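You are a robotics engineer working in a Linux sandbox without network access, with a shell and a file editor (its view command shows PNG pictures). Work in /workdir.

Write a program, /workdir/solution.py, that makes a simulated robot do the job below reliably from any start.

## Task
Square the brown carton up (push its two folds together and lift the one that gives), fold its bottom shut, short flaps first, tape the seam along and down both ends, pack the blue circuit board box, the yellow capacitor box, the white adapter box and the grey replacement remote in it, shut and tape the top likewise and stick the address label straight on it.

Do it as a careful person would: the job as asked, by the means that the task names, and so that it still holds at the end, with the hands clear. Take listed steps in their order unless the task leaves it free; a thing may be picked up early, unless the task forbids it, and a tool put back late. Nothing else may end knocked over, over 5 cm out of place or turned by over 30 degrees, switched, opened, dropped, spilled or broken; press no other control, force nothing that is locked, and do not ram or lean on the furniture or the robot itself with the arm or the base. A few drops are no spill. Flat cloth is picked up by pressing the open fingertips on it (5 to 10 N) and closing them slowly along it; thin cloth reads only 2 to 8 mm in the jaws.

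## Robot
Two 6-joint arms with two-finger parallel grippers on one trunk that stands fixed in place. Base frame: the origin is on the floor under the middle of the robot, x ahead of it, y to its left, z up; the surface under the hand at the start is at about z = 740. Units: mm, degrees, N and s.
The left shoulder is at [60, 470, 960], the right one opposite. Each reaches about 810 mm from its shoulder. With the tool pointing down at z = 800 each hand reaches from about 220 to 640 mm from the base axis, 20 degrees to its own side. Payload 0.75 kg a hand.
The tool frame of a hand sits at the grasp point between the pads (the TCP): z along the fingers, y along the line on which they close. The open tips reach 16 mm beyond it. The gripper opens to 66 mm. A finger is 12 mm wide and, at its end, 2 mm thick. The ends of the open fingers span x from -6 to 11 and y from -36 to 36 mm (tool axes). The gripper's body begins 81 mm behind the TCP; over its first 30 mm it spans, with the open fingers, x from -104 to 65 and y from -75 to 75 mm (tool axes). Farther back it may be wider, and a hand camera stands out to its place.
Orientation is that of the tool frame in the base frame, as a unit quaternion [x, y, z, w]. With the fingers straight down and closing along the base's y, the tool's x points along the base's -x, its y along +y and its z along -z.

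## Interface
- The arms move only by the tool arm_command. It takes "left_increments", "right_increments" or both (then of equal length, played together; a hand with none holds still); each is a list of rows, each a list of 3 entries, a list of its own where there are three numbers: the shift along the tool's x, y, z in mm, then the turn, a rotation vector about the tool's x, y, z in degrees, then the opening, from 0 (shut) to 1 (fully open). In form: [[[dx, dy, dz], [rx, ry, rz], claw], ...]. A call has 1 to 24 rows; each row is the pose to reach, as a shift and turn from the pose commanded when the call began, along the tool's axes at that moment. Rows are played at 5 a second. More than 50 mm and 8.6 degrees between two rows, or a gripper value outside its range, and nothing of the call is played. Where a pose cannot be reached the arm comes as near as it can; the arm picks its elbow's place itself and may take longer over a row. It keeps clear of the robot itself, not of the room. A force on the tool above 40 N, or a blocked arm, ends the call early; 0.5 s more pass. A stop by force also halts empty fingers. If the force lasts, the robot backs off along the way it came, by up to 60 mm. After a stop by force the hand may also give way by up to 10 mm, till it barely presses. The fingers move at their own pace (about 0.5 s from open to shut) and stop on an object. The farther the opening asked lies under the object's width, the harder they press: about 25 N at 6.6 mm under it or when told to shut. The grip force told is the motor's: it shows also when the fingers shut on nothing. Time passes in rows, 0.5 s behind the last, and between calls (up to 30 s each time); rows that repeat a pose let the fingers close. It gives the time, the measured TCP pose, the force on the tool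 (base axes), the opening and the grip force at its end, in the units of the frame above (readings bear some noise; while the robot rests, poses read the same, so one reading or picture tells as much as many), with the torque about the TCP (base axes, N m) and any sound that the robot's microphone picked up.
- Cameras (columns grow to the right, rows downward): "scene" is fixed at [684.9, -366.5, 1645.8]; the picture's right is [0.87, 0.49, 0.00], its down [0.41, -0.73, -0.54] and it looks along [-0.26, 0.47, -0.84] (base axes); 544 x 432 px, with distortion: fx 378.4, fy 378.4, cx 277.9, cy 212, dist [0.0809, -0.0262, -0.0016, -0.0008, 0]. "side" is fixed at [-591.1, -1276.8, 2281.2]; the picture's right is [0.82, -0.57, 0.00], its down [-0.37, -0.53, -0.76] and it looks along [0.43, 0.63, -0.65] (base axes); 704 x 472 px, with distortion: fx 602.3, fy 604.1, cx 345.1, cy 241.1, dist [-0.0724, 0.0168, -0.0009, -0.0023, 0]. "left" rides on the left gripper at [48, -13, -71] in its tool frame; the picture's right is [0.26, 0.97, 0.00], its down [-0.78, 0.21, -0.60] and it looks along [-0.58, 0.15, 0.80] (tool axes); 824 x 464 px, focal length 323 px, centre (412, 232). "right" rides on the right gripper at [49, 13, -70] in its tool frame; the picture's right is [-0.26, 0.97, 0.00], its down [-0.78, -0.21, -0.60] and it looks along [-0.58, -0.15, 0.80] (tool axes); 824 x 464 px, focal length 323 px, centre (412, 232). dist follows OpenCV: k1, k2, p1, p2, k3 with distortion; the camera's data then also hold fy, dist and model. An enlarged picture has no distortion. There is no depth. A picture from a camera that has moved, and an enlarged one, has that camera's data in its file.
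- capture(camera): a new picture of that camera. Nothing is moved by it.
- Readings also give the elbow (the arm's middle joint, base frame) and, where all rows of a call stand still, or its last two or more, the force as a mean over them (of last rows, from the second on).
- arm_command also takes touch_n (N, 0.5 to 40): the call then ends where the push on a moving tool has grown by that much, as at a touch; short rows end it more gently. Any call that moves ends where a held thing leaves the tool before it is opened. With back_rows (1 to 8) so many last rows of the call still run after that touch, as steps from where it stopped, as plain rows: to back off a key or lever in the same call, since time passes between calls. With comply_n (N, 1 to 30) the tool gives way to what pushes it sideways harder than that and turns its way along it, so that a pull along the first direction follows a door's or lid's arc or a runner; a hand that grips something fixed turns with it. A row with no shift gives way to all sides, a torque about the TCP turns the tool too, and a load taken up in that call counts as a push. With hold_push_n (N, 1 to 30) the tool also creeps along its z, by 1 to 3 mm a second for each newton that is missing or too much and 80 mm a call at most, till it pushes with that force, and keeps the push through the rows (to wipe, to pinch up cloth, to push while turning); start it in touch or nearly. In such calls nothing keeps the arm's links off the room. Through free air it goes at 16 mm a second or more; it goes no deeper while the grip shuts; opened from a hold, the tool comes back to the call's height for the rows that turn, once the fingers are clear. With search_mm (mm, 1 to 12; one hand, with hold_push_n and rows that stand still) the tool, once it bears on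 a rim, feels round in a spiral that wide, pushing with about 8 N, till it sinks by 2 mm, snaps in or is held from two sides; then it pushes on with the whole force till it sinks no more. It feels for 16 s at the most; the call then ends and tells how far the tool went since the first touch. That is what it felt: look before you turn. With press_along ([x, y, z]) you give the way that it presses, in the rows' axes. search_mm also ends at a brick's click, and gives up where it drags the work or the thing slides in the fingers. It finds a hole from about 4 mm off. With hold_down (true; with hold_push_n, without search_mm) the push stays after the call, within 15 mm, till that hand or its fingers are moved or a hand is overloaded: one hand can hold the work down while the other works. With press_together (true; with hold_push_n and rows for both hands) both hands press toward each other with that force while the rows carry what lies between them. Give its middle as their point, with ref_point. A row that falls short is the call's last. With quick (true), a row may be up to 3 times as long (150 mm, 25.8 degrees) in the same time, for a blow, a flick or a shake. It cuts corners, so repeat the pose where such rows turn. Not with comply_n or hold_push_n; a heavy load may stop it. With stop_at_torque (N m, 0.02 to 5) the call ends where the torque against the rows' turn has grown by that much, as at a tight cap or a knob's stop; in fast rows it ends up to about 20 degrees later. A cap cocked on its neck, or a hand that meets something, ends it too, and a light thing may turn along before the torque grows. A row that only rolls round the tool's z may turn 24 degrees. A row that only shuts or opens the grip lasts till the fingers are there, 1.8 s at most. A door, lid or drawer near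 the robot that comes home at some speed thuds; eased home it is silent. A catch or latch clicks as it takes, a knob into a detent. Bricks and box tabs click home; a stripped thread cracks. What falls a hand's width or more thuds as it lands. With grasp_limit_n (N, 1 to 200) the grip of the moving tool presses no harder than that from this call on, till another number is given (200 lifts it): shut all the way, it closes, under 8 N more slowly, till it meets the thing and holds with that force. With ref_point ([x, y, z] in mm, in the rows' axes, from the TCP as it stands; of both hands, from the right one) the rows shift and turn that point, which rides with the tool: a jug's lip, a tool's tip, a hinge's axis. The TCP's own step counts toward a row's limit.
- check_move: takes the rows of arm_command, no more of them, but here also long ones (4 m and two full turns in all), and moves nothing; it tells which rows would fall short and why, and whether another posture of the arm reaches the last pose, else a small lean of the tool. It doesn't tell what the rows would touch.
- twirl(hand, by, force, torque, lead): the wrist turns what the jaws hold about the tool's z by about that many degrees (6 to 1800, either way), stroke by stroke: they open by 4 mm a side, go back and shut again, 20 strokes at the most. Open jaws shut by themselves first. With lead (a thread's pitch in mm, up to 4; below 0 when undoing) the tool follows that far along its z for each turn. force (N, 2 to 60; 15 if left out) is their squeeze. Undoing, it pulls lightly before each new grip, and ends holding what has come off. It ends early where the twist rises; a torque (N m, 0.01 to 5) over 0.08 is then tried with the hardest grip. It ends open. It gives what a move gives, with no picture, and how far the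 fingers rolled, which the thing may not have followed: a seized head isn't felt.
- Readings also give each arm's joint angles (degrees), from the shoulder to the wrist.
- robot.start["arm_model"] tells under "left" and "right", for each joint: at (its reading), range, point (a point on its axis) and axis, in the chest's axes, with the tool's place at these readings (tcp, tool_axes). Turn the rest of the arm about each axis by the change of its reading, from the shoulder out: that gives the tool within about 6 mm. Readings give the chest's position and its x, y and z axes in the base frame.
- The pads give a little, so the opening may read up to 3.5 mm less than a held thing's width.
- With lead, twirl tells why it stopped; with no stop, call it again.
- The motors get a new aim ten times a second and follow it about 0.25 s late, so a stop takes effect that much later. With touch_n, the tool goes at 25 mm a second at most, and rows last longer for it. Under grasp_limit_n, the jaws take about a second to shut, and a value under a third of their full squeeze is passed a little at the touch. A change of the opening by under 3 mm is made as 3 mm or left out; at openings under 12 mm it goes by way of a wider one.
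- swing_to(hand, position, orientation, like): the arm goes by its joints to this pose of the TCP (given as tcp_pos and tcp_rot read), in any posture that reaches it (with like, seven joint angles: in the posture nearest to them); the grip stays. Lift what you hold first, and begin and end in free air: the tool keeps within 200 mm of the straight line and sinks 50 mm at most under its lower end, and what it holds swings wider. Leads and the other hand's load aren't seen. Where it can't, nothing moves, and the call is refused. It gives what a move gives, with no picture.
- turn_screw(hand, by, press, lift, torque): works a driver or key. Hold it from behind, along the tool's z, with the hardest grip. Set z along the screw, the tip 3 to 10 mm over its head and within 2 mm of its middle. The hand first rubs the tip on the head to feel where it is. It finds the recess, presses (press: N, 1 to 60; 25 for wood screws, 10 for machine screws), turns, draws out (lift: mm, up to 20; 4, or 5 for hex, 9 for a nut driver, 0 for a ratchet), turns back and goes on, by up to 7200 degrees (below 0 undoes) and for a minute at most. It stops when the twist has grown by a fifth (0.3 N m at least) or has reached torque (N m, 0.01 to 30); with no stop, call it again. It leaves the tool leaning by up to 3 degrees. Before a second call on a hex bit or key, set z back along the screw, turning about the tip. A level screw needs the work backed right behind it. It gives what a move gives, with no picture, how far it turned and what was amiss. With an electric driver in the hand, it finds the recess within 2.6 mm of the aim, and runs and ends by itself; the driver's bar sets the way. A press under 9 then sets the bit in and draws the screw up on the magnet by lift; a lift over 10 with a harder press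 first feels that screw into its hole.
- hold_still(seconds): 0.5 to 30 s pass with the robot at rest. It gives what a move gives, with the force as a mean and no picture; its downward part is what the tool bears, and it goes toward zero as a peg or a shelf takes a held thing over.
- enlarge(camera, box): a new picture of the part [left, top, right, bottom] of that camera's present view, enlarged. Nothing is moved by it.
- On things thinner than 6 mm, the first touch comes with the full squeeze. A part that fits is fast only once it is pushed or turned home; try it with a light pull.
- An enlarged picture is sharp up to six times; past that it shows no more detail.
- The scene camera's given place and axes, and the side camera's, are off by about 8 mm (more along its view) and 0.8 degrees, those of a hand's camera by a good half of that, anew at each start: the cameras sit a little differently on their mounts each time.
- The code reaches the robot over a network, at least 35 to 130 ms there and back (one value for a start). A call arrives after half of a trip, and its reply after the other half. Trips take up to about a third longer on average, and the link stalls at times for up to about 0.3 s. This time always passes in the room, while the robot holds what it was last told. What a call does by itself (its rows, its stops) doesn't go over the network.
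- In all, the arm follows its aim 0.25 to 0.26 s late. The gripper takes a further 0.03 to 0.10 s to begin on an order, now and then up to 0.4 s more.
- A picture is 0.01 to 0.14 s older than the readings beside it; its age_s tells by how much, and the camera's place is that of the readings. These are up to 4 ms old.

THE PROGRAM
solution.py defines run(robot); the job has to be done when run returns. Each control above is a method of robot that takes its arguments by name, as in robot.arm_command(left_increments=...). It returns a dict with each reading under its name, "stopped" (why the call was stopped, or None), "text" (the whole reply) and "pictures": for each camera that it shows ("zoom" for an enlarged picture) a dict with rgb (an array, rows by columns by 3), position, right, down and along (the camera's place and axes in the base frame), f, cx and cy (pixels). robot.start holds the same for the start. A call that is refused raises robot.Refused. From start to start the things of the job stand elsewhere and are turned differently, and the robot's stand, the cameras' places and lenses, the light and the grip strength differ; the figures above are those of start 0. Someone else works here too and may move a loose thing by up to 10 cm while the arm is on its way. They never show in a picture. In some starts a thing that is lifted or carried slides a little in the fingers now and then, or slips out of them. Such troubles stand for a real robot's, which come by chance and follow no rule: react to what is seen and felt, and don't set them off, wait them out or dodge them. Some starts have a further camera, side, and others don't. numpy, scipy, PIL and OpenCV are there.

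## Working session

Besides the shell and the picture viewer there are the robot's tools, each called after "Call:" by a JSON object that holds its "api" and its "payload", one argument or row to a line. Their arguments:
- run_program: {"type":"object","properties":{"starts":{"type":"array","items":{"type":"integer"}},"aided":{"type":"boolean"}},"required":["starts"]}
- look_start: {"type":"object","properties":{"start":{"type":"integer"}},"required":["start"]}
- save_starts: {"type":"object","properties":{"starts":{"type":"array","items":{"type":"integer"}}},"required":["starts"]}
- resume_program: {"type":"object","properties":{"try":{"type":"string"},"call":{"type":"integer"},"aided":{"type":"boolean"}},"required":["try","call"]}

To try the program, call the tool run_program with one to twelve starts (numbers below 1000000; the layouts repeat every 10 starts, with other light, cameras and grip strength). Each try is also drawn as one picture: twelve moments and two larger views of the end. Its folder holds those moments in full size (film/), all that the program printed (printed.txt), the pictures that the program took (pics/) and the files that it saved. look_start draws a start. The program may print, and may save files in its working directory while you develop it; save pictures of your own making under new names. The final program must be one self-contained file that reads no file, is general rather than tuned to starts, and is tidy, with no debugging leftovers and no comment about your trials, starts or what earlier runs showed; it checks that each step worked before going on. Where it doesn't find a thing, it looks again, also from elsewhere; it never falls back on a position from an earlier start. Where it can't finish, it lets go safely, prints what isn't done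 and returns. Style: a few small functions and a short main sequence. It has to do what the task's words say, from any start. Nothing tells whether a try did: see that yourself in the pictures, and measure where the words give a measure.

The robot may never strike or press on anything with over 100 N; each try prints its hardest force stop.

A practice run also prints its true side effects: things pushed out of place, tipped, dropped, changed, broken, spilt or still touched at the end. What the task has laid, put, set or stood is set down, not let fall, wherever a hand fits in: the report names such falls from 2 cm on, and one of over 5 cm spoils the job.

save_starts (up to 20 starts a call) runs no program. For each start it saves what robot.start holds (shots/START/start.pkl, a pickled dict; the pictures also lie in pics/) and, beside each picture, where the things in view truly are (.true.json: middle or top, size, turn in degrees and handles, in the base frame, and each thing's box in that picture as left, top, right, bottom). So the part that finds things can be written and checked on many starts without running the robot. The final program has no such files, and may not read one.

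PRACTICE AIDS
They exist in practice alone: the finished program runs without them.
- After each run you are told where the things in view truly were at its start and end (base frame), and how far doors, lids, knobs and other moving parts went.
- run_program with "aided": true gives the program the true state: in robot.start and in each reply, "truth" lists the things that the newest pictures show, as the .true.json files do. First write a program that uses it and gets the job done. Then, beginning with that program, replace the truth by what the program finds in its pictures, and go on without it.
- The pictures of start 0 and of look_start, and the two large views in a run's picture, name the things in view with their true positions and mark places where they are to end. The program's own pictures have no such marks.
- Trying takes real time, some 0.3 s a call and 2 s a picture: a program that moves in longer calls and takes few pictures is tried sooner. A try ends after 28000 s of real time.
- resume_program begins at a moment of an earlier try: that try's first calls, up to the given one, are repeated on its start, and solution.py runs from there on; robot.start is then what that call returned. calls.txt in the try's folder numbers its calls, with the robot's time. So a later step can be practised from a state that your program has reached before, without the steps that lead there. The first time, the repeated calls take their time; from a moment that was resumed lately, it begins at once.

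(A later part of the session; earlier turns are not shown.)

```bash
cd /workdir; ls; ls dev; cat dev/lib.py
```

```text
__pycache__
dev
pics
runs
shots
solution.py
start0
ana1.py
ana2.py
crop.py
dry.py
e1.py
e10.py
e2.py
e3.py
e4.py
e5.py
e6.py
e7.py
e8.py
e9.py
g1.py
g2.py
g3.py
g4.py
lay.py
lib.py
lib1.py
mk.py
mk.sh
mont.py
s1.py
s2.py
steps.py
vis.py
zm.py
import numpy as np, json, cv2, pickle
from scipy.spatial.transform import Rotation as Rot
from PIL import Image
np.set_printoptions(precision=1, suppress=True, linewidth=200)
A = lambda *v: np.array(v if len(v) > 1 else v[0], float)
def unit(v):
    v = np.asarray(v, float); return v / np.linalg.norm(v)
def rot(axis, deg): return Rot.from_rotvec(unit(axis) * np.radians(deg)).as_matrix()
X, Y, Z = np.eye(3)
def frame(z, x=None, y=None):
    z = unit(z)
    if x is not None:
        y = unit(np.cross(z, x)); x = np.cross(y, z)
    else:
        x = unit(np.cross(y, z)); y = np.cross(z, x)
    return np.column_stack([x, y, z])
DOWN = frame(-Z, x=-X)
def rv(R): return np.degrees(Rot.from_matrix(R).as_rotvec())
def mat(v): return Rot.from_rotvec(np.radians(v)).as_matrix()
SH = {'left': A(60, 470, 960), 'right': A(60, -470, 960)}
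LO = A(-175, -104, 2, -175, -105, -175); HI = A(175, 70, 178, 175, 126, 175)
UP = np.hypot(60, 300); OFF = np.degrees(np.arctan2(60, 300))
def fk(h, q):
    s = 1 if h == 'right' else -1
    R1 = rot(Z, s * q[0]); R2 = R1 @ rot(Y, q[1]); e = SH[h] + R2 @ A(60, 0, 300)
    R3 = R2 @ rot(Y, q[2]); w = e + R3 @ A(0, 0, 300)
    R = R3 @ rot(Z, s * q[3]) @ rot(Y, q[4]) @ rot(Z, s * q[5])
    return w + R[:, 2] * 200, R, e, w
def ik(h, p, R):
    s = 1 if h == 'right' else -1
    w = p - R[:, 2] * 200 - SH[h]
    d = np.linalg.norm(w); r = np.hypot(w[0], w[1])
    if d > UP + 299.5: return []
    q1 = np.degrees(np.arctan2(w[1], w[0]))
    a = np.degrees(np.arccos((UP**2 + d*d - 300**2) / (2 * UP * d)))
    b = np.degrees(np.arccos((UP**2 + 300**2 - d*d) / (2 * UP * 300)))
    q2 = np.degrees(np.arctan2(r, w[2])) - a - OFF; q3 = 180 - b + OFF
    M = (rot(Z, q1) @ rot(Y, q2 + q3)).T @ R
    out = []
    for f in (1, -1):
        q5 = f * np.degrees(np.arccos(np.clip(M[2, 2], -1, 1)))
        q4 = np.degrees(np.arctan2(f * M[1, 2], f * M[0, 2])); q6 = np.degrees(np.arctan2(f * M[2, 1], -f * M[2, 0]))
        out.append(A(s * q1, q2, q3, s * q4, q5, s * q6))
    return out
def margin(q): return min((q - LO).min(), (HI - q).min())
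RESUME = None
def near(h, p, R, q0):
    c = [q for q in ik(h, A(p), R) if margin(q) > 0]
    return min(c, key=lambda q: np.abs(q - q0).sum()) if c else None
def slack(h, q):
    p, R, e, w = fk(h, q); rad = unit((w - SH[h]) * [1, 1, 0]); g = A((e - SH[h]) @ rad, (w - e) @ rad, (p - w) @ rad) / 300
    return A(0, 0.15 + g @ [0.98, 0.7, 0.38], 0.28, 0, 0, 0), A(0.16, max(0.4, 0.6 + g @ [0.36, 0.29, 0]), 0.42, 0.17, 0.24, 0.17)
def within(h, p, R, reach=565):
    w = p - R[:, 2] * 200 - SH[h]; r = np.hypot(w[0], w[1])
    return p - unit(w * [1, 1, 0]) * max(0, r - np.sqrt(reach**2 - w[2]**2))
class Arm:
    def __init__(s, h, r):
        s.h = h; s.claw = min(1, r[h + '_width'] / 66); s.load = np.zeros(3); s.point = np.zeros(3); s.sync(r)
    def sync(s, r):
        h = s.h; s.p = A(r[h + '_tcp_pos']); s.R = Rot.from_quat(r[h + '_tcp_rot']).as_matrix(); s.sent = (s.p, s.R)
        s.q = A(r[h + '_joint angles'])[[0, 1, 3, 4, 5, 6]]; s.side = np.zeros(6); s.trim = np.zeros(6); s.F = np.zeros(3)
    def order(s, p, R, claw, F):
        q = near(s.h, p, R, s.q)
        if q is None: raise Exception(f'UNREACHABLE {s.h} {p} z={R[:, 2]} {ik(s.h, A(p), R)}')
        if np.abs(q - s.q).max() > 45: print('JUMP', s.h, s.q, q)
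        s.side = np.clip(s.side + (q - s.q) / 0.15, -1, 1); s.p, s.R, s.q, s.claw, s.F = p, R, q, claw, F
        sag, fric = slack(s.h, q)
        return (*fk(s.h, q - sag + 0.9 * fric * s.side + s.trim + jac(s.h, q).T @ np.r_[F + s.load, np.cross(R @ s.point, F) / 1000] / KQ)[:2], claw)
def W(p=None, R=None, claw=None, F=None): return (p, R, claw, F)
class Bot:
    def __init__(s, robot):
        s.r = robot; s.last = robot.start; s.n = 0; s.truth = {}; s.log = []
        s.arm = {h: Arm(h, s.last) for h in SH}; s.note(robot.start); s.mem = {}
        if RESUME:
            st = pickle.loads(RESUME)
            for h in SH: s.arm[h].__dict__.update(st[h])
            s.mem = st.get('mem', {})
        s.L, s.R = s.arm['left'], s.arm['right']
    def note(s, r):
        for t in r.get('truth') or []: s.truth[t['name']] = t
    def keep(s): s.log.append(dict(t=s.last['time_s'], state=pickle.dumps({**{h: a.__dict__ for h, a in s.arm.items()}, 'mem': s.mem}), r={k: v for k, v in s.last.items() if k not in ('pictures', 'text', 'truth')}))
    def pose(s, h): return A(s.last[h + '_tcp_pos']), Rot.from_quat(s.last[h + '_tcp_rot']).as_matrix()
    def q(s, h): return A(s.last[h + '_joint angles'])[[0, 1, 3, 4, 5, 6]]
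    def move(s, left=None, right=None, step=30, turn=6, **kw):
        """ways of the two hands are matched one by one"""
        ways = {h: w for h, w in (('left', left), ('right', right)) if w}; rows = {h: [] for h in ways}
        for i in range(max(map(len, ways.values()))):
            legs = {}
            for h, w in ways.items():
                a = s.arm[h]; w = (*w[i], None, None, None) if i < len(w) else (None,) * 4
                p, R, c, F = [d if v is None else v for v, d in zip(w, (a.p, a.R, a.claw, a.F if w[0] is None else np.zeros(3)))]
                legs[h] = (a.p, A(p) - a.p, a.R, rv(a.R.T @ R), c, a.F, A(F) - a.F)
            n = int(max(np.ceil(max(np.linalg.norm(l[1]) / step, np.linalg.norm(l[3]) / turn, np.linalg.norm(l[6]) / 4, 0.1) - 1e-6) for l in legs.values()))
            for k in np.arange(1, n + 1) / n:
                new = {h: s.arm[h].order(p + d * k, R @ mat(v * k), c, F + G * k) for h, (p, d, R, v, c, F, G) in legs.items()}
                old = {h: rows[h][-1] if rows[h] else s.arm[h].sent for h in ways}
                m = int(max(np.ceil(max(np.linalg.norm(new[h][0] - old[h][0]) / 49, np.linalg.norm(rv(old[h][1].T @ new[h][1])) / 8.5, 0.1)) for h in ways))
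                for h in ways:
                    (p, R), (p1, R1, c) = old[h][:2], new[h]
                    rows[h] += [(p + (p1 - p) * j / m, R @ mat(rv(R.T @ R1) * j / m), c) for j in range(1, m + 1)]
        for i in range(0, len(rows[h]), 24):
            args = {}
            for h in ways:
                p0, R0 = s.arm[h].sent; part = rows[h][i:i + 24]; s.arm[h].sent = part[-1][:2]
                args[h + '_increments'] = [[(R0.T @ (p - p0)).tolist(), rv(R0.T @ R).tolist(), float(c)] for p, R, c in part]
            s.last = s.r.arm_command(**args, **kw); s.note(s.last)
            for l in s.last['text'].split('\n'):
                if l and not l.startswith(('time_s', 'left_', 'right_', 'chest', 'left j', 'right j', 'elbow', 'stopped')): print('TXT', s.last['time_s'], l[:200])
            if s.last['stopped']:
                print('STOP', s.last['time_s'], s.last['stopped'][:150])
                for a in s.arm.values(): a.sync(s.last)
                break
        s.keep()
        return not s.last['stopped']
    def go(s, h, *ways, **kw): return s.move(**{h: ways}, **kw)
    def settle(s, *hs, tol=2.0, n=2):
        for _ in range(n):
            off = [h for h in hs if np.linalg.norm(s.pose(h)[0] - s.arm[h].p) > tol]
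            for h in off:
                a = s.arm[h]; e = a.q - s.q(h); big = np.abs(e) > 0.1; same = np.sign(e) * a.side > 0.5
                a.trim = a.trim + np.where(big, e * np.where(same, 1, 0.3), 0); a.side = np.where(big, np.sign(e), a.side)
            if off: s.move(**{h: [W()] for h in off})
    def swing(s, h, p, R, flip=0):
        a = s.arm[h]; q = ik(h, A(p), R)[flip]
        s.last = s.r.swing_to(hand=h, position=list(map(float, p)), orientation=Rot.from_matrix(R).as_quat().tolist(), like=np.insert(q, 2, 0).tolist())
        a.sync(s.last); a.p, a.R, a.q, a.sent = A(p), R, q, (A(p), R); s.keep()
    def travel(s, h, p, R, claw=None, high=1030):
        a = s.arm[h]; up = lambda p, R: within(h, A(p[0], p[1], max(p[2], high)), R)
        q0 = near(h, up(a.p, a.R), a.R, a.q); q1 = ik(h, up(p, R), R)[0]; n = int(np.abs(q1 - q0).max() / 5) + 2
        return s.go(h, *[W(*fk(h, q0 + (q1 - q0) * k)[:2], claw) for k in np.linspace(0, 1, n)], W(p, R), step=40, turn=8)
    def snap(s, name, cam='scene', box=None):
        r = s.r.capture(camera=cam) if box is None else s.r.enlarge(camera=cam, box=[int(v) for v in box])
        s.note(r); p = r['pictures']['zoom' if box else cam]
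        Image.fromarray(p['rgb']).save(f'{s.n:02d}_{name}.png'); s.n += 1
        return p
    def zoom(s, name, P, r=60, cam='scene'):
        c = s.r.capture(camera=cam)['pictures'][cam]; d = A(P) - c['position']; z = d @ c['along']; H, Wd = c['rgb'].shape[:2]
        u = np.clip(c['cx'] + c['f'] * (d @ c['right']) / z, r, Wd - r); v = np.clip(c['cy'] + c['f'] * (d @ c['down']) / z, r * .75, H - r * .75)
        return s.snap(name, cam, [u - r, v - r * .75, u + r, v + r * .75])
    def done(s): pickle.dump(s.log, open('log.pkl', 'wb'))
    def st(s, tag, cams=('scene',), save=True):
        s.truth = {}
        for c in cams: s.snap(tag + '_' + c, c) if save else s.note(s.r.capture(camera=c))
        T = s.truth; o = [tag]
        for n, t in T.items():
            if n == 'brown carton': o.append(f"C{t['centre']} y{t['yaw']} t{t['tilt']}")
        o += [''.join(w[0] for w in n.split()[2:]) + f"={t['now']:.0f}" for n, t in sorted(T.items()) if 'now' in t and 'carton' in n]
        print(' '.join(o).replace('.0', ''))
    def br(s, tag, *hs):
        print(tag, s.last['time_s'], ' | '.join(f"{h[0]} p={s.pose(h)[0]} e={s.pose(h)[0] - s.arm[h].p} r={rv(s.pose(h)[1] @ s.arm[h].R.T)} F={A(s.last[h + '_force']).round()} w={s.last[h + '_width']}" for h in hs or SH))
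def tilt(d, deg, flip=False):
    """tool pointing down, leaning deg toward the horizontal direction d; camera side behind"""
    z = unit(d) * np.sin(np.radians(deg)) - Z * np.cos(np.radians(deg))
    return frame(z, x=(unit(d) if flip else -unit(d)) * np.cos(np.radians(deg)) + (Z if flip else -Z) * np.sin(np.radians(deg)))
def look_pose(h, target, along, dist, xhint):
    """tool pose whose camera looks at target"""
    sg = 1 if h == 'left' else -1
    cam = A(48, -13 * sg, -71); ca = unit(A(-0.3, 0.08 * sg, 0.95))
    R = frame(along, x=xhint) @ frame(ca, x=X).T
    return A(target) - unit(along) * dist - R @ cam, R
def jac(h, q):
    p0, R0 = fk(h, q)[:2]; J = np.zeros((6, 6))
    for i in range(6):
        d = q.copy(); d[i] += 0.01; p, R = fk(h, d)[:2]
        J[:3, i] = (p - p0) / 1000 / np.radians(0.01); J[3:, i] = rv(R @ R0.T) / 0.01
    return J
KQ = A(2.7, 4.6, 4.0, 1.3, 4.0, 0.25)
```

```bash
cd /workdir; cat dev/steps.py; cat dev/mk.py; cat dev/dry.py
```

```text
def fake(b, name, **kw):
    if type(b.r).__name__ == 'Fake':
        for t in b.r.r['truth']:
            if t['name'] == name: t.update(kw)
GRIP_R = rot(Y, -54) @ rot(Z, 180) @ DOWN; GRIP_P = A(-195, 31, -4)
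def gun_at(O, G, F=None, Rg=GRIP_R): return W(O + G @ GRIP_P, G @ Rg, None, F)
def GG(az, be): return rot(Z, az - 90) @ np.column_stack([-Z, X, -Y]) @ rot(Z, be)
def gun(b, tag):
    b.truth = {}
    for c in ('left', 'right', 'scene'): b.note(b.r.capture(camera=c))
    t = b.truth.get('red tape gun'); p, R = b.pose('right')
    if t: print(tag, t['centre'], t['yaw'], t['tilt'], t['foot_top_z'], 'tool c', R.T @ (A(t['centre']) - p), 'F', A(b.last['right_force']), 'w', b.last['right_width'], [v for n, v in b.truth.items() if 'tape' in n and 'gun' not in n])
def take_gun(b, O, yaw):
    p, R = gun_at(O, rot(Z, yaw))[:2]
    b.swing('right', p - R[:, 2] * 60 + Z * 80, R); b.go('right', W(p - R[:, 2] * 10 + Z * 50, claw=0.8), W(p), step=15); b.go('right', W(claw=0)); b.R.load = Z * 5
PARK = A(165, -135, 862); PARK_YAW = 25
def park_gun(b):
    b.st('s', ('scene', 'right'), False); t = b.truth['red tape gun']
    G = rot(Z, t['yaw']); O = A(t['centre']) - G @ A(-141.5, 50.5, 0); b.mem['gun'] = (O, t['yaw'])
    take_gun(b, O, t['yaw'])
    b.go('right', gun_at(O + Z * 30, G), step=8); b.go('right', gun_at(O + Z * 160, G), step=20); gun(b, 'lift')
    G = rot(Z, PARK_YAW); b.go('right', gun_at(PARK + Z * 60, G), step=25); gun(b, 'over')
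    b.R.load = Z * 0; b.go('right', gun_at(PARK - Z * 2, G, -Z * 3), step=6); gun(b, 'down')
    b.go('right', W(claw=0.8)); b.go('right', W(b.R.p + Z * 100), step=20); gun(b, 'parked')
    b.swing('right', A(330, -230, 950), tilt(Y, 6))
def carton(b):
    b.st('c', ('scene', 'left', 'right'), False); t = b.truth['brown carton']; c = A(t['centre']); c[2] = 740
    return c, rot(Z, t['yaw'] + 180) @ X
def drag(b):
    c, u = carton(b); R = tilt(-u, 10)
    b.swing('left', c + Z * 130, R); b.go('left', W(c + Z * 40, claw=1)); b.go('left', W(c + Z * 24, F=-Z * 12), step=8)
    b.go('left', W(A(445, 130, 764), tilt(-Y, 10), F=-Z * 12), step=15, turn=3); b.go('left', W(A(445, 130, 770)), W(A(445, 240, 880)))
    fake(b, 'brown carton', centre=[445, 130, 742], yaw=-90)
TIP = A(-6, 0, 16)
def open_carton(b):
    c, u = carton(b)
    def lp(t, back, F): R = tilt(-u, t); return W(c + u * (110 + back) + Z * 12 * np.sin(np.radians(t)) - R @ TIP, R, 0.8, F)
    def rp(t, at, F): R = tilt(u, t); return W(at - R @ TIP, R, 0.8, F)
    f = c - u * 260 + Z * 1; up = lambda w, z: W(w[0] + Z * z, w[1], w[2])
    l, r = lp(15, 10, -Z * 4), rp(6, f - u * 10, -Z * 4)
    b.move([up(l, 60), up(l, 15)], [up(r, 60), up(r, 15)]); b.move([l], [r], step=6); b.br('dn')
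    b.move([lp(15, 0, -u * 20 - Z * 3)], [rp(6, f, u * 20 - Z * 2)], step=4); b.br('push')
    b.go('right', rp(6, f + Z * 45 + u * 5, u * 20), step=5); b.br('lift'); b.st('lift', ('scene', 'right'), False)
    L, R = [], []
    for a in range(21, 88, 3):
        P = np.interp(a, (20, 45), (12, 4)); r = np.radians(a); at = c - u * 110 + 150 * (-u * np.cos(r) + Z * np.sin(r)) - Z * 10 + Z * 3
        L.append(lp(np.interp(a, (20, 75), (15, 38)), 0, -u * P - Z * 3)); R.append(rp(6 + 0.45 * (a - 18), at, u * P))
    b.move(L, R); b.br('up'); b.st('up', ('scene', 'right'), False)
    b.move([W(L[-1][0], L[-1][1], 0.8, -Z * 2)], [W(w[0], w[1]) for w in R[::-1][:-4]])
    b.move([W(b.L.p + u * 15 + Z * 10), W(b.L.p + u * 30 + Z * 150)], [W(b.R.p - u * 40), W(b.R.p - u * 90 + Z * 120)]); b.st('rel', ('scene', 'right'))
def stand_up(b):
    fake(b, 'brown carton left wall', now=38)
    c, u = carton(b); v = np.cross(u, Z); a = np.radians(b.truth['brown carton left wall']['now']); h = 150 * np.sin(a)
    g = c - u * 150 * np.cos(a) + u * 55 - v * 95 + Z * (h + 3)
    def hand(u, pitch): v = np.cross(u, Z); return frame(v * np.cos(np.radians(pitch)) - Z * np.sin(np.radians(pitch)), x=u)
    R = hand(u, 20); b.swing('left', g - v * 70 + Z * 100, R); b.go('left', W(g - v * 60 + Z * 22, claw=1), W(g + Z * 5), step=15); b.go('left', W(claw=0)); b.br('pinch', 'left'); b.st('pinch', ('scene', 'left'))
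    u1 = rot(Z, 75) @ X; v1 = np.cross(u1, Z); g1 = A(370, 110, 740) + u1 * (55 - 75 * np.cos(a)) + v1 * h / 2; ways = []
    for th in range(10, 91, 10):
        k = th / 90; r = np.radians(th); p = g + (g1 - g) * k; p[2] = 740 + 224 * np.sin(r) + h * np.cos(r) + 8
        ways.append(W(p, hand(unit(u + (u1 - u) * k), 20 + th * 70 / 90)))
    b.go('left', *ways); b.st('hang'); b.go('left', W(g1 + Z * 220), step=4); b.st('set'); b.go('left', W(claw=0.8)); b.go('left', W(g1 + Z * 300)); b.st('stood', ('scene', 'left')); print(b.truth['brown carton'], b.truth['brown carton left wall'])
def standing(b, tag='c', save=False):
    """centre, u (right->left), w (front->back), angle of the standing carton"""
    b.st(tag, ('scene', 'left', 'right'), save); t = b.truth['brown carton']; u = rot(Z, t['yaw'] + 180) @ X
    a = next((180 - v['now'] if 'back' in n else v['now']) for n, v in b.truth.items() if n.endswith('wall')); n = np.cross(u, Z) * np.sign(t['centre'][2] - 830)
    w = -u * np.cos(np.radians(a)) + n * np.sin(np.radians(a)); c = A(t['centre']) + w * 75; c[2] = 0
    return c, u, w, a
def diag(a): return np.sqrt(220**2 + 150**2 + 2 * 220 * 150 * np.cos(np.radians(a)))
def squeeze(b, to=143):
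    fake(b, 'brown carton', centre=[342, 179, 866], yaw=-103); fake(b, 'brown carton left wall', now=31); fake(b, 'brown carton back wall', now=149); fake(b, 'brown carton right wall', now=31)
    c, u, w, a0 = standing(b); d = unit(220 * u - 150 * w); H = 18
    def ends(c, d, a, back=0):
        r = diag(a) / 2 - H / np.tan(np.radians(a / 2)) + 16 + back
        return [W(c + d * s * r + Z * 872, tilt(-d * s, 75), 2 * H / 66) for s in (1, -1)]
    l, r = ends(c, d, a0, 80); b.go('left', W(b.L.p + A(0, 200, 0)))
    b.swing('left', l[0] + Z * 60, l[1]); b.swing('right', r[0] + Z * 30, r[1]); b.move([W(l[0], l[1], 1)], [W(r[0], r[1], 1)])
    l, r = ends(c, d, a0, 15); b.move([W(l[0], l[1], 0.9)], [W(r[0], r[1], 0.9)], step=15); b.st('in')
    c1 = A(440, 50, 0)
    for lo, hi in ((a0, 60), (60, 90), (90, 120), (120, to)):
        L, R = zip(*[ends(c + (c1 - c) * np.clip((a - a0) / (90 - a0), 0, 1), d, a) for a in np.linspace(lo, hi, 9)[1:]])
        b.move(L, R); b.br(f'a{hi}'); b.st(f'a{hi}')
    L, R = zip(*[ends(c1, d, a) for a in np.linspace(to, 80, 12)[1:]], ends(c1, d, 80, 50)); b.move(L, R); print(standing(b, 'sq', True))
    b.r.hold_still(seconds=20); print(standing(b, 'sq2'))
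def wall(b, tag, save=False):
    b.st(tag, ('scene', 'left', 'right'), save)
    return next((180 - v['now'] if 'back' in n else v['now']) for n, v in b.truth.items() if n.endswith('wall'))
def vblock(c, u, a, F=None, back=0, dz=0):
    r = np.radians(a); p = np.radians(55); g = 66; D = np.interp(a, (55, 80), (22, 37)); e = max(r, p)
    z = u * np.cos(p) - Z * np.sin(p); up = u * np.sin(p) + Z * np.cos(p)
    f = c - u * 112 + Z * 2 + 150 * (-u * np.cos(r) + Z * np.sin(r))
    tipA = f + D * (u * np.cos(e) - Z * np.sin(e))
    return W(tipA + up * g / 2 - z * 16 + (Z * 0.8 - u * 0.6) * back + Z * dz, frame(z, y=up), g / 66, F)
def lying(b, tag):
    a = wall(b, tag); t = b.truth['brown carton inside']; u = rot(Z, t['yaw'] + 180) @ X
    if 'brown carton' in b.truth: c = A(b.truth['brown carton']['centre'])
    else: c = A(t['top']) + np.cross(u, Z) * 45
    c[2] = 740; return c, u, a
def hz(az): return rot(Z, az) @ X
def azim(u): return np.degrees(np.arctan2(u[1], u[0]))
def lying(b, tag):
    a = wall(b, tag); T = b.truth
    if 'brown carton' in T: c = A(T['brown carton']['centre']); u = hz(T['brown carton']['yaw'] + 180)
    else:
        l, r = T['brown carton left wall'], T['brown carton right wall']; u = unit((A(l['centre']) - A(r['centre'])) * [1, 1, 0]); c = A(l['pivot']) - u * 111 + u * 150 * np.cos(np.radians(a))
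    c[2] = 740; return c, u, a
def stand_up(b, c1, az1):
    fake(b, 'brown carton', centre=[453, 75, 742], yaw=-87); fake(b, 'brown carton left wall', now=90); fake(b, 'brown carton back wall', now=90); fake(b, 'brown carton right wall', now=90)
    c, u, a = lying(b, 'ly'); az = azim(u); g = A(78 - 3 + 3 * np.sin(np.radians(a)), 55 - 150 * np.cos(np.radians(a)), 98); Rg = frame(-Z * np.cos(np.radians(35)) - Y * np.sin(np.radians(35)), x=Y)
    def at(th, up=0, back=0):
        k = th / 90; Rc = rot(Z, az + (az1 - az) * k - 90) @ rot(Y, th - 90); p = c + (c1 - c) * k
        p[2] = 740 + 75 * np.cos(np.radians(th)) + 127 * np.sin(np.radians(th)) + up
        return W(p + Rc @ (g - Rg[:, 2] * back), Rc @ Rg)
    p, R = at(0, 30, 90)[:2]; b.go('left', W(b.L.p + A(-40, 60, 40))); b.swing('left', p, R); b.go('left', W(at(0, 0, 70)[0], claw=1), at(0), step=15); b.go('left', W(claw=0)); b.br('pinch', 'left'); b.st('pinch')
    b.go('left', *[at(th, 8) for th in range(10, 91, 10)]); b.st('hang'); b.go('left', at(90, -2), step=4); b.st('set', save=False); b.go('left', W(claw=0.8)); b.go('left', at(90, 20, 80)); b.st('stood')
def upright(b, tag, save=False):
    """centre, u, n (u turned right) of the standing carton"""
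    a = wall(b, tag, save); T = b.truth
    if 'brown carton' in T: t = T['brown carton']; u = hz(t['yaw'] + 180); f = A(t['centre'])
    else:
        t = T['brown carton back wall']; l = T['brown carton left wall']; u = None
    ws = [A(v['centre']) for n, v in T.items() if n.endswith(' wall') and ('left' in n or 'right' in n)]
    if len(ws) == 2: c = (ws[0] + ws[1]) / 2; u = unit((ws[0] - ws[1]) * [1, 1, 0])
    else: c = (f + A(T['brown carton back wall']['centre'])) / 2
    if u[1] - u[0] < 0: u = -u
    c[2] = 0; return c, u, np.cross(u, Z)
def poke(P, d, t, claw=0, F=None):
    R = tilt(d, t); return W(P - R @ A(0, 0, 16), R, claw, F)
def on_flap(c, d, half, rim, phi, rho, side=0):
    """point on the outer face of the flap whose wall faces d"""
    r = np.radians(phi); e = Z * np.cos(r) - d * np.sin(r); out = d * np.cos(r) + Z * np.sin(r)
    return c + d * half + Z * rim + e * rho + out * 6 + side
def wait(b, s):
    for _ in range(int(s // 30)): b.r.hold_still(seconds=30)
def short_flaps(b, rim=917, to=135, hold=90):
    c, u, n = upright(b, 'up'); az = azim(u)
    def both(phi, out=0, up=0, F=None):
        rho = np.interp(phi, (30, 80), (55, 47)); t = np.interp(phi, (40, 90), (30, 22))
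        return ([poke(on_flap(c, u, 110, rim, phi, rho, -n * 25 * np.clip(phi / 60, 0, 1)) + u * out + Z * up, hz(az + 125), t, 0, F)],
                [poke(on_flap(c, -u, 110, rim, phi, rho, n * 32) - u * out + Z * up, hz(az - 75), np.interp(phi, (40, 80), (30, 19)), 0, F)])
    b.move(*both(40, 0, 25))
    L, R = zip(*[both(p, F=-Z * 8) for p in np.linspace(45, to + 5, 9)]); b.move([w[0] for w in L], [w[0] for w in R]); b.br('p'); b.st('p', ('scene', 'left', 'right'))
    wait(b, hold); b.st('h', ('scene', 'left', 'right'), False)
    b.move(*both(100, 0, 10)); b.move([W(b.L.p + A(0, 20, 80)), W(b.L.p + A(0, 90, 120))], [W(b.R.p + A(-20, -20, 70), tilt(hz(80), 30)), W(b.R.p + A(-60, -100, 130), tilt(hz(80), 30))])
def long_flaps(b, rim=921, hold=60):
    c, u, n = upright(b, 'rel'); az = azim(u)
    def longs(phi, rho=55, out=0, up=0, F=None):
        return ([poke(on_flap(c, n, 75, rim, phi, rho, u * 25) + n * out + Z * up, hz(-75), 38, 0, F)], [poke(on_flap(c, -n, 75, rim, phi, rho, u * 25) - n * out + Z * up, n, 45, 0, F)])
    b.move(*longs(0, 55, 25, 80)); b.move(*longs(0, 55, 25))
    for lo, hi in ((0, 40), (45, 90)):
        L, R = zip(*[longs(p, np.interp(p, (40, 80), (55, 45)), F=-Z * 12 * np.sin(np.radians(p))) for p in np.linspace(lo, hi, 8)]); b.move([w[0] for w in L], [w[0] for w in R]); b.br(f'l{hi}'); b.st(f'l{hi}', ('scene', 'left', 'right'))
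    wait(b, hold); b.move(*longs(60, 50, 0, 10)); b.move(*longs(30, 55, 50, 60))
def straddle(b, rim=925, at=75):
    c, u, n = upright(b, 'rel', True); P = c + u * at + Z * rim
    b.go('left', poke(P + Z * 70, -u, 40, 0.7)); b.go('left', poke(P + Z * 35, -u, 40, 0.7), poke(P + Z * 3, -u, 40, 0.7, -Z * 20), step=6); b.br('straddle', 'left'); b.st('straddle', ('scene', 'left'))

def gun_true(b):
    b.truth = {}
    for c in ('left', 'right', 'scene'): b.note(b.r.capture(camera=c))
    return b.truth['red tape gun']
def fetch_gun(b):
    fake(b, 'red tape gun', centre=[15, -158, 862], yaw=21)
    b.go('right', W(b.R.p + A(-40, -90, 60))); t = dict(centre=[15, -158, 862], yaw=21); G = rot(Z, t['yaw']); O = A(t['centre']) - G @ A(-141.5, 50.5, 0)
    take_gun(b, O, t['yaw']); b.go('right', gun_at(O + Z * 30, G), step=8); b.go('right', gun_at(O + Z * 120, G), step=20); gun(b, 'lift')
    p0 = b.R.p; p1 = A(330, -330, 1080)
    b.go('right', *[W(p0 + (p1 - p0) * k + Z * 60 * np.sin(k * np.pi), rot(Z, t['yaw'] + (-115 - t['yaw']) * k) @ rot(Y, 54 * min(1, 2 * k)) @ GRIP_R) for k in np.linspace(0, 1, 11)[1:]])
def gun_pose(b, G0):
    from scipy.optimize import least_squares
    t = gun_true(b); c = A(t['centre']); h = A(t['handles'][0]) - c
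    def res(v):
        G = mat(v) @ G0; x = G[:, 0]; e = hz(t['yaw'])
        return [*(G @ A(-93.6, -17.5, 0) - h), 2 * (np.degrees(np.arccos(G[2, 2])) - t['tilt']), (x[0] * e[1] - x[1] * e[0]) * 200, 0.3 * (v @ G0[:, 0])]
    G = mat(least_squares(res, np.zeros(3)).x) @ G0
    return c - G @ A(-141.5, 50.5, 0), G
def regrip(b, G0):
    if type(b.r).__name__ == 'Fake': b.mem.setdefault('grip', (rot(Y, -9) @ GRIP_R, GRIP_P)); return
    O, G = gun_pose(b, G0); p, R = b.pose('right'); b.mem['grip'] = (G.T @ R, G.T @ (p - O)); print('grip', rv(G.T @ R @ GRIP_R.T), G.T @ (p - O))
def gat(b, O, G, F=None): Rg, pg = b.mem['grip']; return W(O + G @ pg, G @ Rg, None, F)
def shower(b, c, u, n):
    def show(tag, P, G, cam='scene', r=45):
        if type(b.r).__name__ == 'Fake': return
        O, Gt = gun_pose(b, G); print(tag, 'roller', A((O - c) @ u, (O - c) @ n, O[2]), 'rot', A(u, n, Z) @ rv(Gt @ G.T), 'F', A(u, n, Z) @ A(b.last['right_force'])); b.st(tag, save=False)
        if P is not None: b.zoom(tag, P, r, cam)
    return show
def put_gun(b):
    G0 = GG(65, 35); regrip(b, G0); b.R.point = np.zeros(3); p0, R0 = b.R.p, b.R.R
    Rh = rot(Z, -115) @ rot(Y, 54) @ GRIP_R; p1 = A(330, -330, 1080); G = rot(Z, 21); p2 = (PARK + G @ GRIP_P) + Z * 120
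    b.go('right', W(p1, Rh), *[W(p2 + (p1 - p2) * k + Z * 60 * np.sin(k * np.pi), rot(Z, 21 - 136 * k) @ rot(Y, 54 * min(1, 2 * k)) @ GRIP_R) for k in np.linspace(1, 0, 11)[1:]])
    regrip(b, G); b.go('right', gat(b, PARK + Z * 40, G)); b.R.load = Z * 0; b.go('right', gat(b, PARK - Z * 2, G, -Z * 3), step=6); gun(b, 'down')
    b.go('right', W(claw=0.8)); b.go('right', W(b.R.p + Z * 100), step=20); gun(b, 'parked')
def clamp(c, az, roll, pitch, gap=0, F=0, off=0):
    """both hands on the long walls; roll 0 = mount side down"""
    u = hz(az); n = np.cross(u, Z); out = []
    for s in (1, -1):
        z = -s * n; R = rot(n, roll + (20 if s < 0 else 0)) @ frame(z, x=Z) @ rot(Y, -pitch * np.sign(np.cos(np.radians(roll))))
        out.append(W(c + n * s * (78 + gap) - R[:, 2] * 16, R, 1, z * F))
    return out
def both(b, *ways, **kw): return b.move([w[0] for w in ways], [w[1] for w in ways], **kw)
def box(b, tag, save=False):
    """centre, u, n of the carton standing any way up"""
    b.st(tag, ('scene', 'left', 'right'), save); T = {k: A(v['centre']) for k, v in b.truth.items() if 'centre' in v}; N = 'brown carton'
    if N + ' left wall' in T and N + ' right wall' in T: l, r = T[N + ' left wall'], T[N + ' right wall']; u = unit((l - r) * [1, 1, 0])
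    else: l, r = T[N], T[N + ' back wall']; u = hz(b.truth[N]['yaw'])
    if u[1] - u[0] < 0: u = -u
    return (l + r) / 2 * [1, 1, 0], u, np.cross(u, Z)
def splay(b, c, d, half, rim, hands, to=100):
    """d: outward direction of the left hand's flap"""
    def at(phi, up=0, F=0):
        r = np.radians(phi); out = []
        for s, (dd, t, xa) in zip((1, -1), hands):
            e = Z * np.cos(r) + s * d * np.sin(r); m = s * d * np.cos(r) - Z * np.sin(r)
            R = frame(tilt(dd, t)[:, 2], x=hz(xa)); out.append(W(c + s * d * half + Z * (rim + up) + e * 52 - m * np.interp(phi, (0, 60), (16, 5)) - R[:, 2] * 16, R, 0, m * F))
        return out
    l, r = at(-8, 50); b.travel('left', *l[:3]); b.travel('right', *r[:3]); both(b, at(-8), step=15)
    both(b, *[at(p, 0, 6 * min(1, p / 50)) for p in np.linspace(0, to, 11)], step=12); b.br('splay'); b.st('splay', ('scene', 'left', 'right'), False)
    both(b, at(70, 5), at(45, 15), at(45, 90))
def thing(b, name):
    b.st('t', ('scene', 'left', 'right'), False); return b.truth[name]
def pack(b, h, name, P, xdir, lean=None, floor=748, depth=15):
    t = thing(b, name); L, w, H = t['size']; p = A(t['centre']); p[2] = 740 + H - depth + 16
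    R = min((frame(-Z, x=hz(t['yaw'] + k)) for k in (0, 180)), key=lambda R: abs(ik(h, p, R)[0][5]))
    b.travel(h, p + Z * 70, R, 1); b.go(h, W(p), step=15); b.go(h, W(claw=0)); b.go(h, W(p + Z * 60), step=15); b.br('got', h)
    R = frame(-Z, x=xdir); dz = 0
    if lean is not None: R = mat(lean) @ R; r = np.radians(np.linalg.norm(lean)); dz = w / 2 * np.sin(r) + (H - depth) * (np.cos(r) - 1)
    q = P + Z * (floor + H - depth + dz) - R[:, 2] * 16
    top = q - R[:, 2] * 50 + Z * 100; b.travel(h, top, R, high=1000); b.go(h, W(q - R[:, 2] * 50), W(q - R[:, 2] * 20), step=20); b.go(h, W(q - Z * 2), step=5); b.br('down', h); print(thing(b, name)); b.snap(name.split()[0], h)
    b.go(h, W(claw=(w + 7) / 66)); b.go(h, W(q - R[:, 2] * 50), W(top), step=15); print(thing(b, name))
def carry(b, c1, az1):
    c, u, n = box(b, 'c'); az = azim(u); H = Z * 800
    l, r = clamp(c + H, az, -180, 15, 70); b.travel('left', l[0] + Z * 30, l[1], 1); b.travel('right', r[0] + Z * 30, r[1], 1)
    both(b, clamp(c + H, az, -180, 15, 50), clamp(c + H, az, -180, 15, 12)); both(b, clamp(c + H, az, -180, 15, 0, 10), step=4); b.br('sq')
    both(b, clamp(c1 + H, az1, -180, 15, 0, 10), step=8, turn=3); both(b, clamp(c1 + H, az1, -180, 15, 15), step=5); both(b, clamp(c1 + H + Z * 20, az1, -180, 15, 80))
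    fake(b, 'brown carton left wall', centre=c1 - hz(az1) * 112); fake(b, 'brown carton right wall', centre=c1 + hz(az1) * 112)
    b.travel('right', A(330, -330, 1000), DOWN); b.travel('left', A(330, 330, 1000), DOWN)
    c, u, n = box(b, 'c', True); print(c, azim(u)); return c, u, n
#!/usr/bin/env python3
"""mk.py exp.py [run_prefix call]  (call: number, or t=SECONDS for the last call at that time)"""
import sys, pickle, glob, py_compile, os
os.chdir('/workdir/dev')
src = open('lib.py').read()
if len(sys.argv) > 2:
    d = glob.glob(f'/workdir/runs/{sys.argv[2]}*')[0]
    calls = [l.split() for l in open(d + '/calls.txt') if l[0].isdigit()]
    a = sys.argv[3] if len(sys.argv) > 3 else calls[-1][0]
    n = int([c for c in calls if float(c[1]) <= float(a[2:]) + 0.051][-1][0]) if a.startswith('t=') else int(a)
    t = float([c for c in calls if int(c[0]) == n][0][1])
    e = [e for e in pickle.load(open(d + '/log.pkl', 'rb')) if e['t'] <= t + 0.051][-1]; print('resume', os.path.basename(d), n, t, e['t'])
    src = src.replace('RESUME = None', 'RESUME = ' + repr(e['state']))
open('../solution.py', 'w').write(src + open('steps.py').read() + open(sys.argv[1]).read() + '''
def run(robot):
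    b = Bot(robot)
    try: main(b)
    except Exception:
        import traceback; print(traceback.format_exc()[-600:])
    b.done()
'''); py_compile.compile('../solution.py', doraise=True)
#!/usr/bin/env python3
"""dry.py [start]: run ../solution.py on an ideal fake robot; prints reach / singularity trouble"""
import sys, os, pickle, json, glob, io, contextlib
os.makedirs('/tmp/dry', exist_ok=True); os.chdir('/tmp/dry')
S = {}; exec(open('/workdir/solution.py').read(), S); globals().update({k: v for k, v in S.items() if k[0] != '_'})
n = sys.argv[1] if len(sys.argv) > 1 else '3'
class Fake:
    Refused = Exception
    def __init__(s):
        s.start = pickle.load(open(f'/workdir/shots/{n}/start.pkl', 'rb')); T = {}
        for f in glob.glob(f'/workdir/shots/{n}/pics/*.true.json'):
            for t in json.load(open(f))['things']: T[t['name']] = t
        s.start['truth'] = list(T.values()); s.r = dict(s.start); s.k = 0
        s.q = {h: A(s.r[h + '_joint angles'])[[0, 1, 3, 4, 5, 6]] for h in SH}
        s.P = {h: (A(s.r[h + '_tcp_pos']), Rot.from_quat(s.r[h + '_tcp_rot']).as_matrix()) for h in SH}
        if RESUME:
            st = pickle.loads(RESUME); s.q = {h: st[h]['q'] for h in SH}; s.P = {h: st[h]['sent'] for h in SH}
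    def out(s):
        for h in SH:
            q = s.q[h] + slack(h, s.q[h])[0]; p, R = fk(h, q)[:2]
            s.r.update({h + '_tcp_pos': p, h + '_tcp_rot': Rot.from_matrix(R).as_quat(), h + '_joint angles': np.insert(q, 2, 0)})
        s.r['stopped'] = None; s.r['text'] = ''; s.r['pictures'] = {**s.start['pictures'], 'zoom': s.start['pictures']['scene']}; return dict(s.r)
    def arm_command(s, **kw):
        s.k += 1
        for h in SH:
            rows = kw.get(h + '_increments')
            if not rows: continue
            p0, R0 = s.P[h]; D = []; Q = []
            for d, v, c in rows:
                s.P[h] = (p0 + R0 @ A(d), R0 @ mat(A(v))); q = near(h, *s.P[h], s.q[h])
                if q is None: print('  !! unreachable', h, s.P[h][0]); continue
                s.q[h] = q; Q.append(q); D.append(np.linalg.norm(fk(h, q)[3] - SH[h]))
            Q = A(Q)
            if max(D) > 575 or np.abs(Q[:, 4]).min() < 15 or min(map(margin, Q)) < 6:
                print(f'  !! call {s.k} {h} to {s.P[h][0]} reach {max(D):.0f} j5min {np.abs(Q[:, 4]).min():.0f} margin {min(map(margin, Q)):.0f} q {Q[-1].round()}')
        s.r['time_s'] = round(s.r['time_s'] + len(rows or [1]) * .2 + .6, 1); return s.out()
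    def swing_to(s, hand, position, orientation, like):
        s.k += 1; s.P[hand] = (A(position), Rot.from_quat(orientation).as_matrix()); s.q[hand] = A(like)[[0, 1, 3, 4, 5, 6]]; return s.out()
    def capture(s, **kw): return s.out()
    enlarge = hold_still = capture
buf = io.StringIO()
with contextlib.redirect_stdout(buf): f = Fake(); S['run'](f)
L = buf.getvalue().split('\n'); bad = [i for i, l in enumerate(L) if any(k in l for k in ('!!', 'JUMP', 'Error', 'Exception', 'line '))]
print('\n'.join(L[i][:220] for i in bad[:25])); print('dry done', f.k, 'calls', f.r['time_s'], 's')
```

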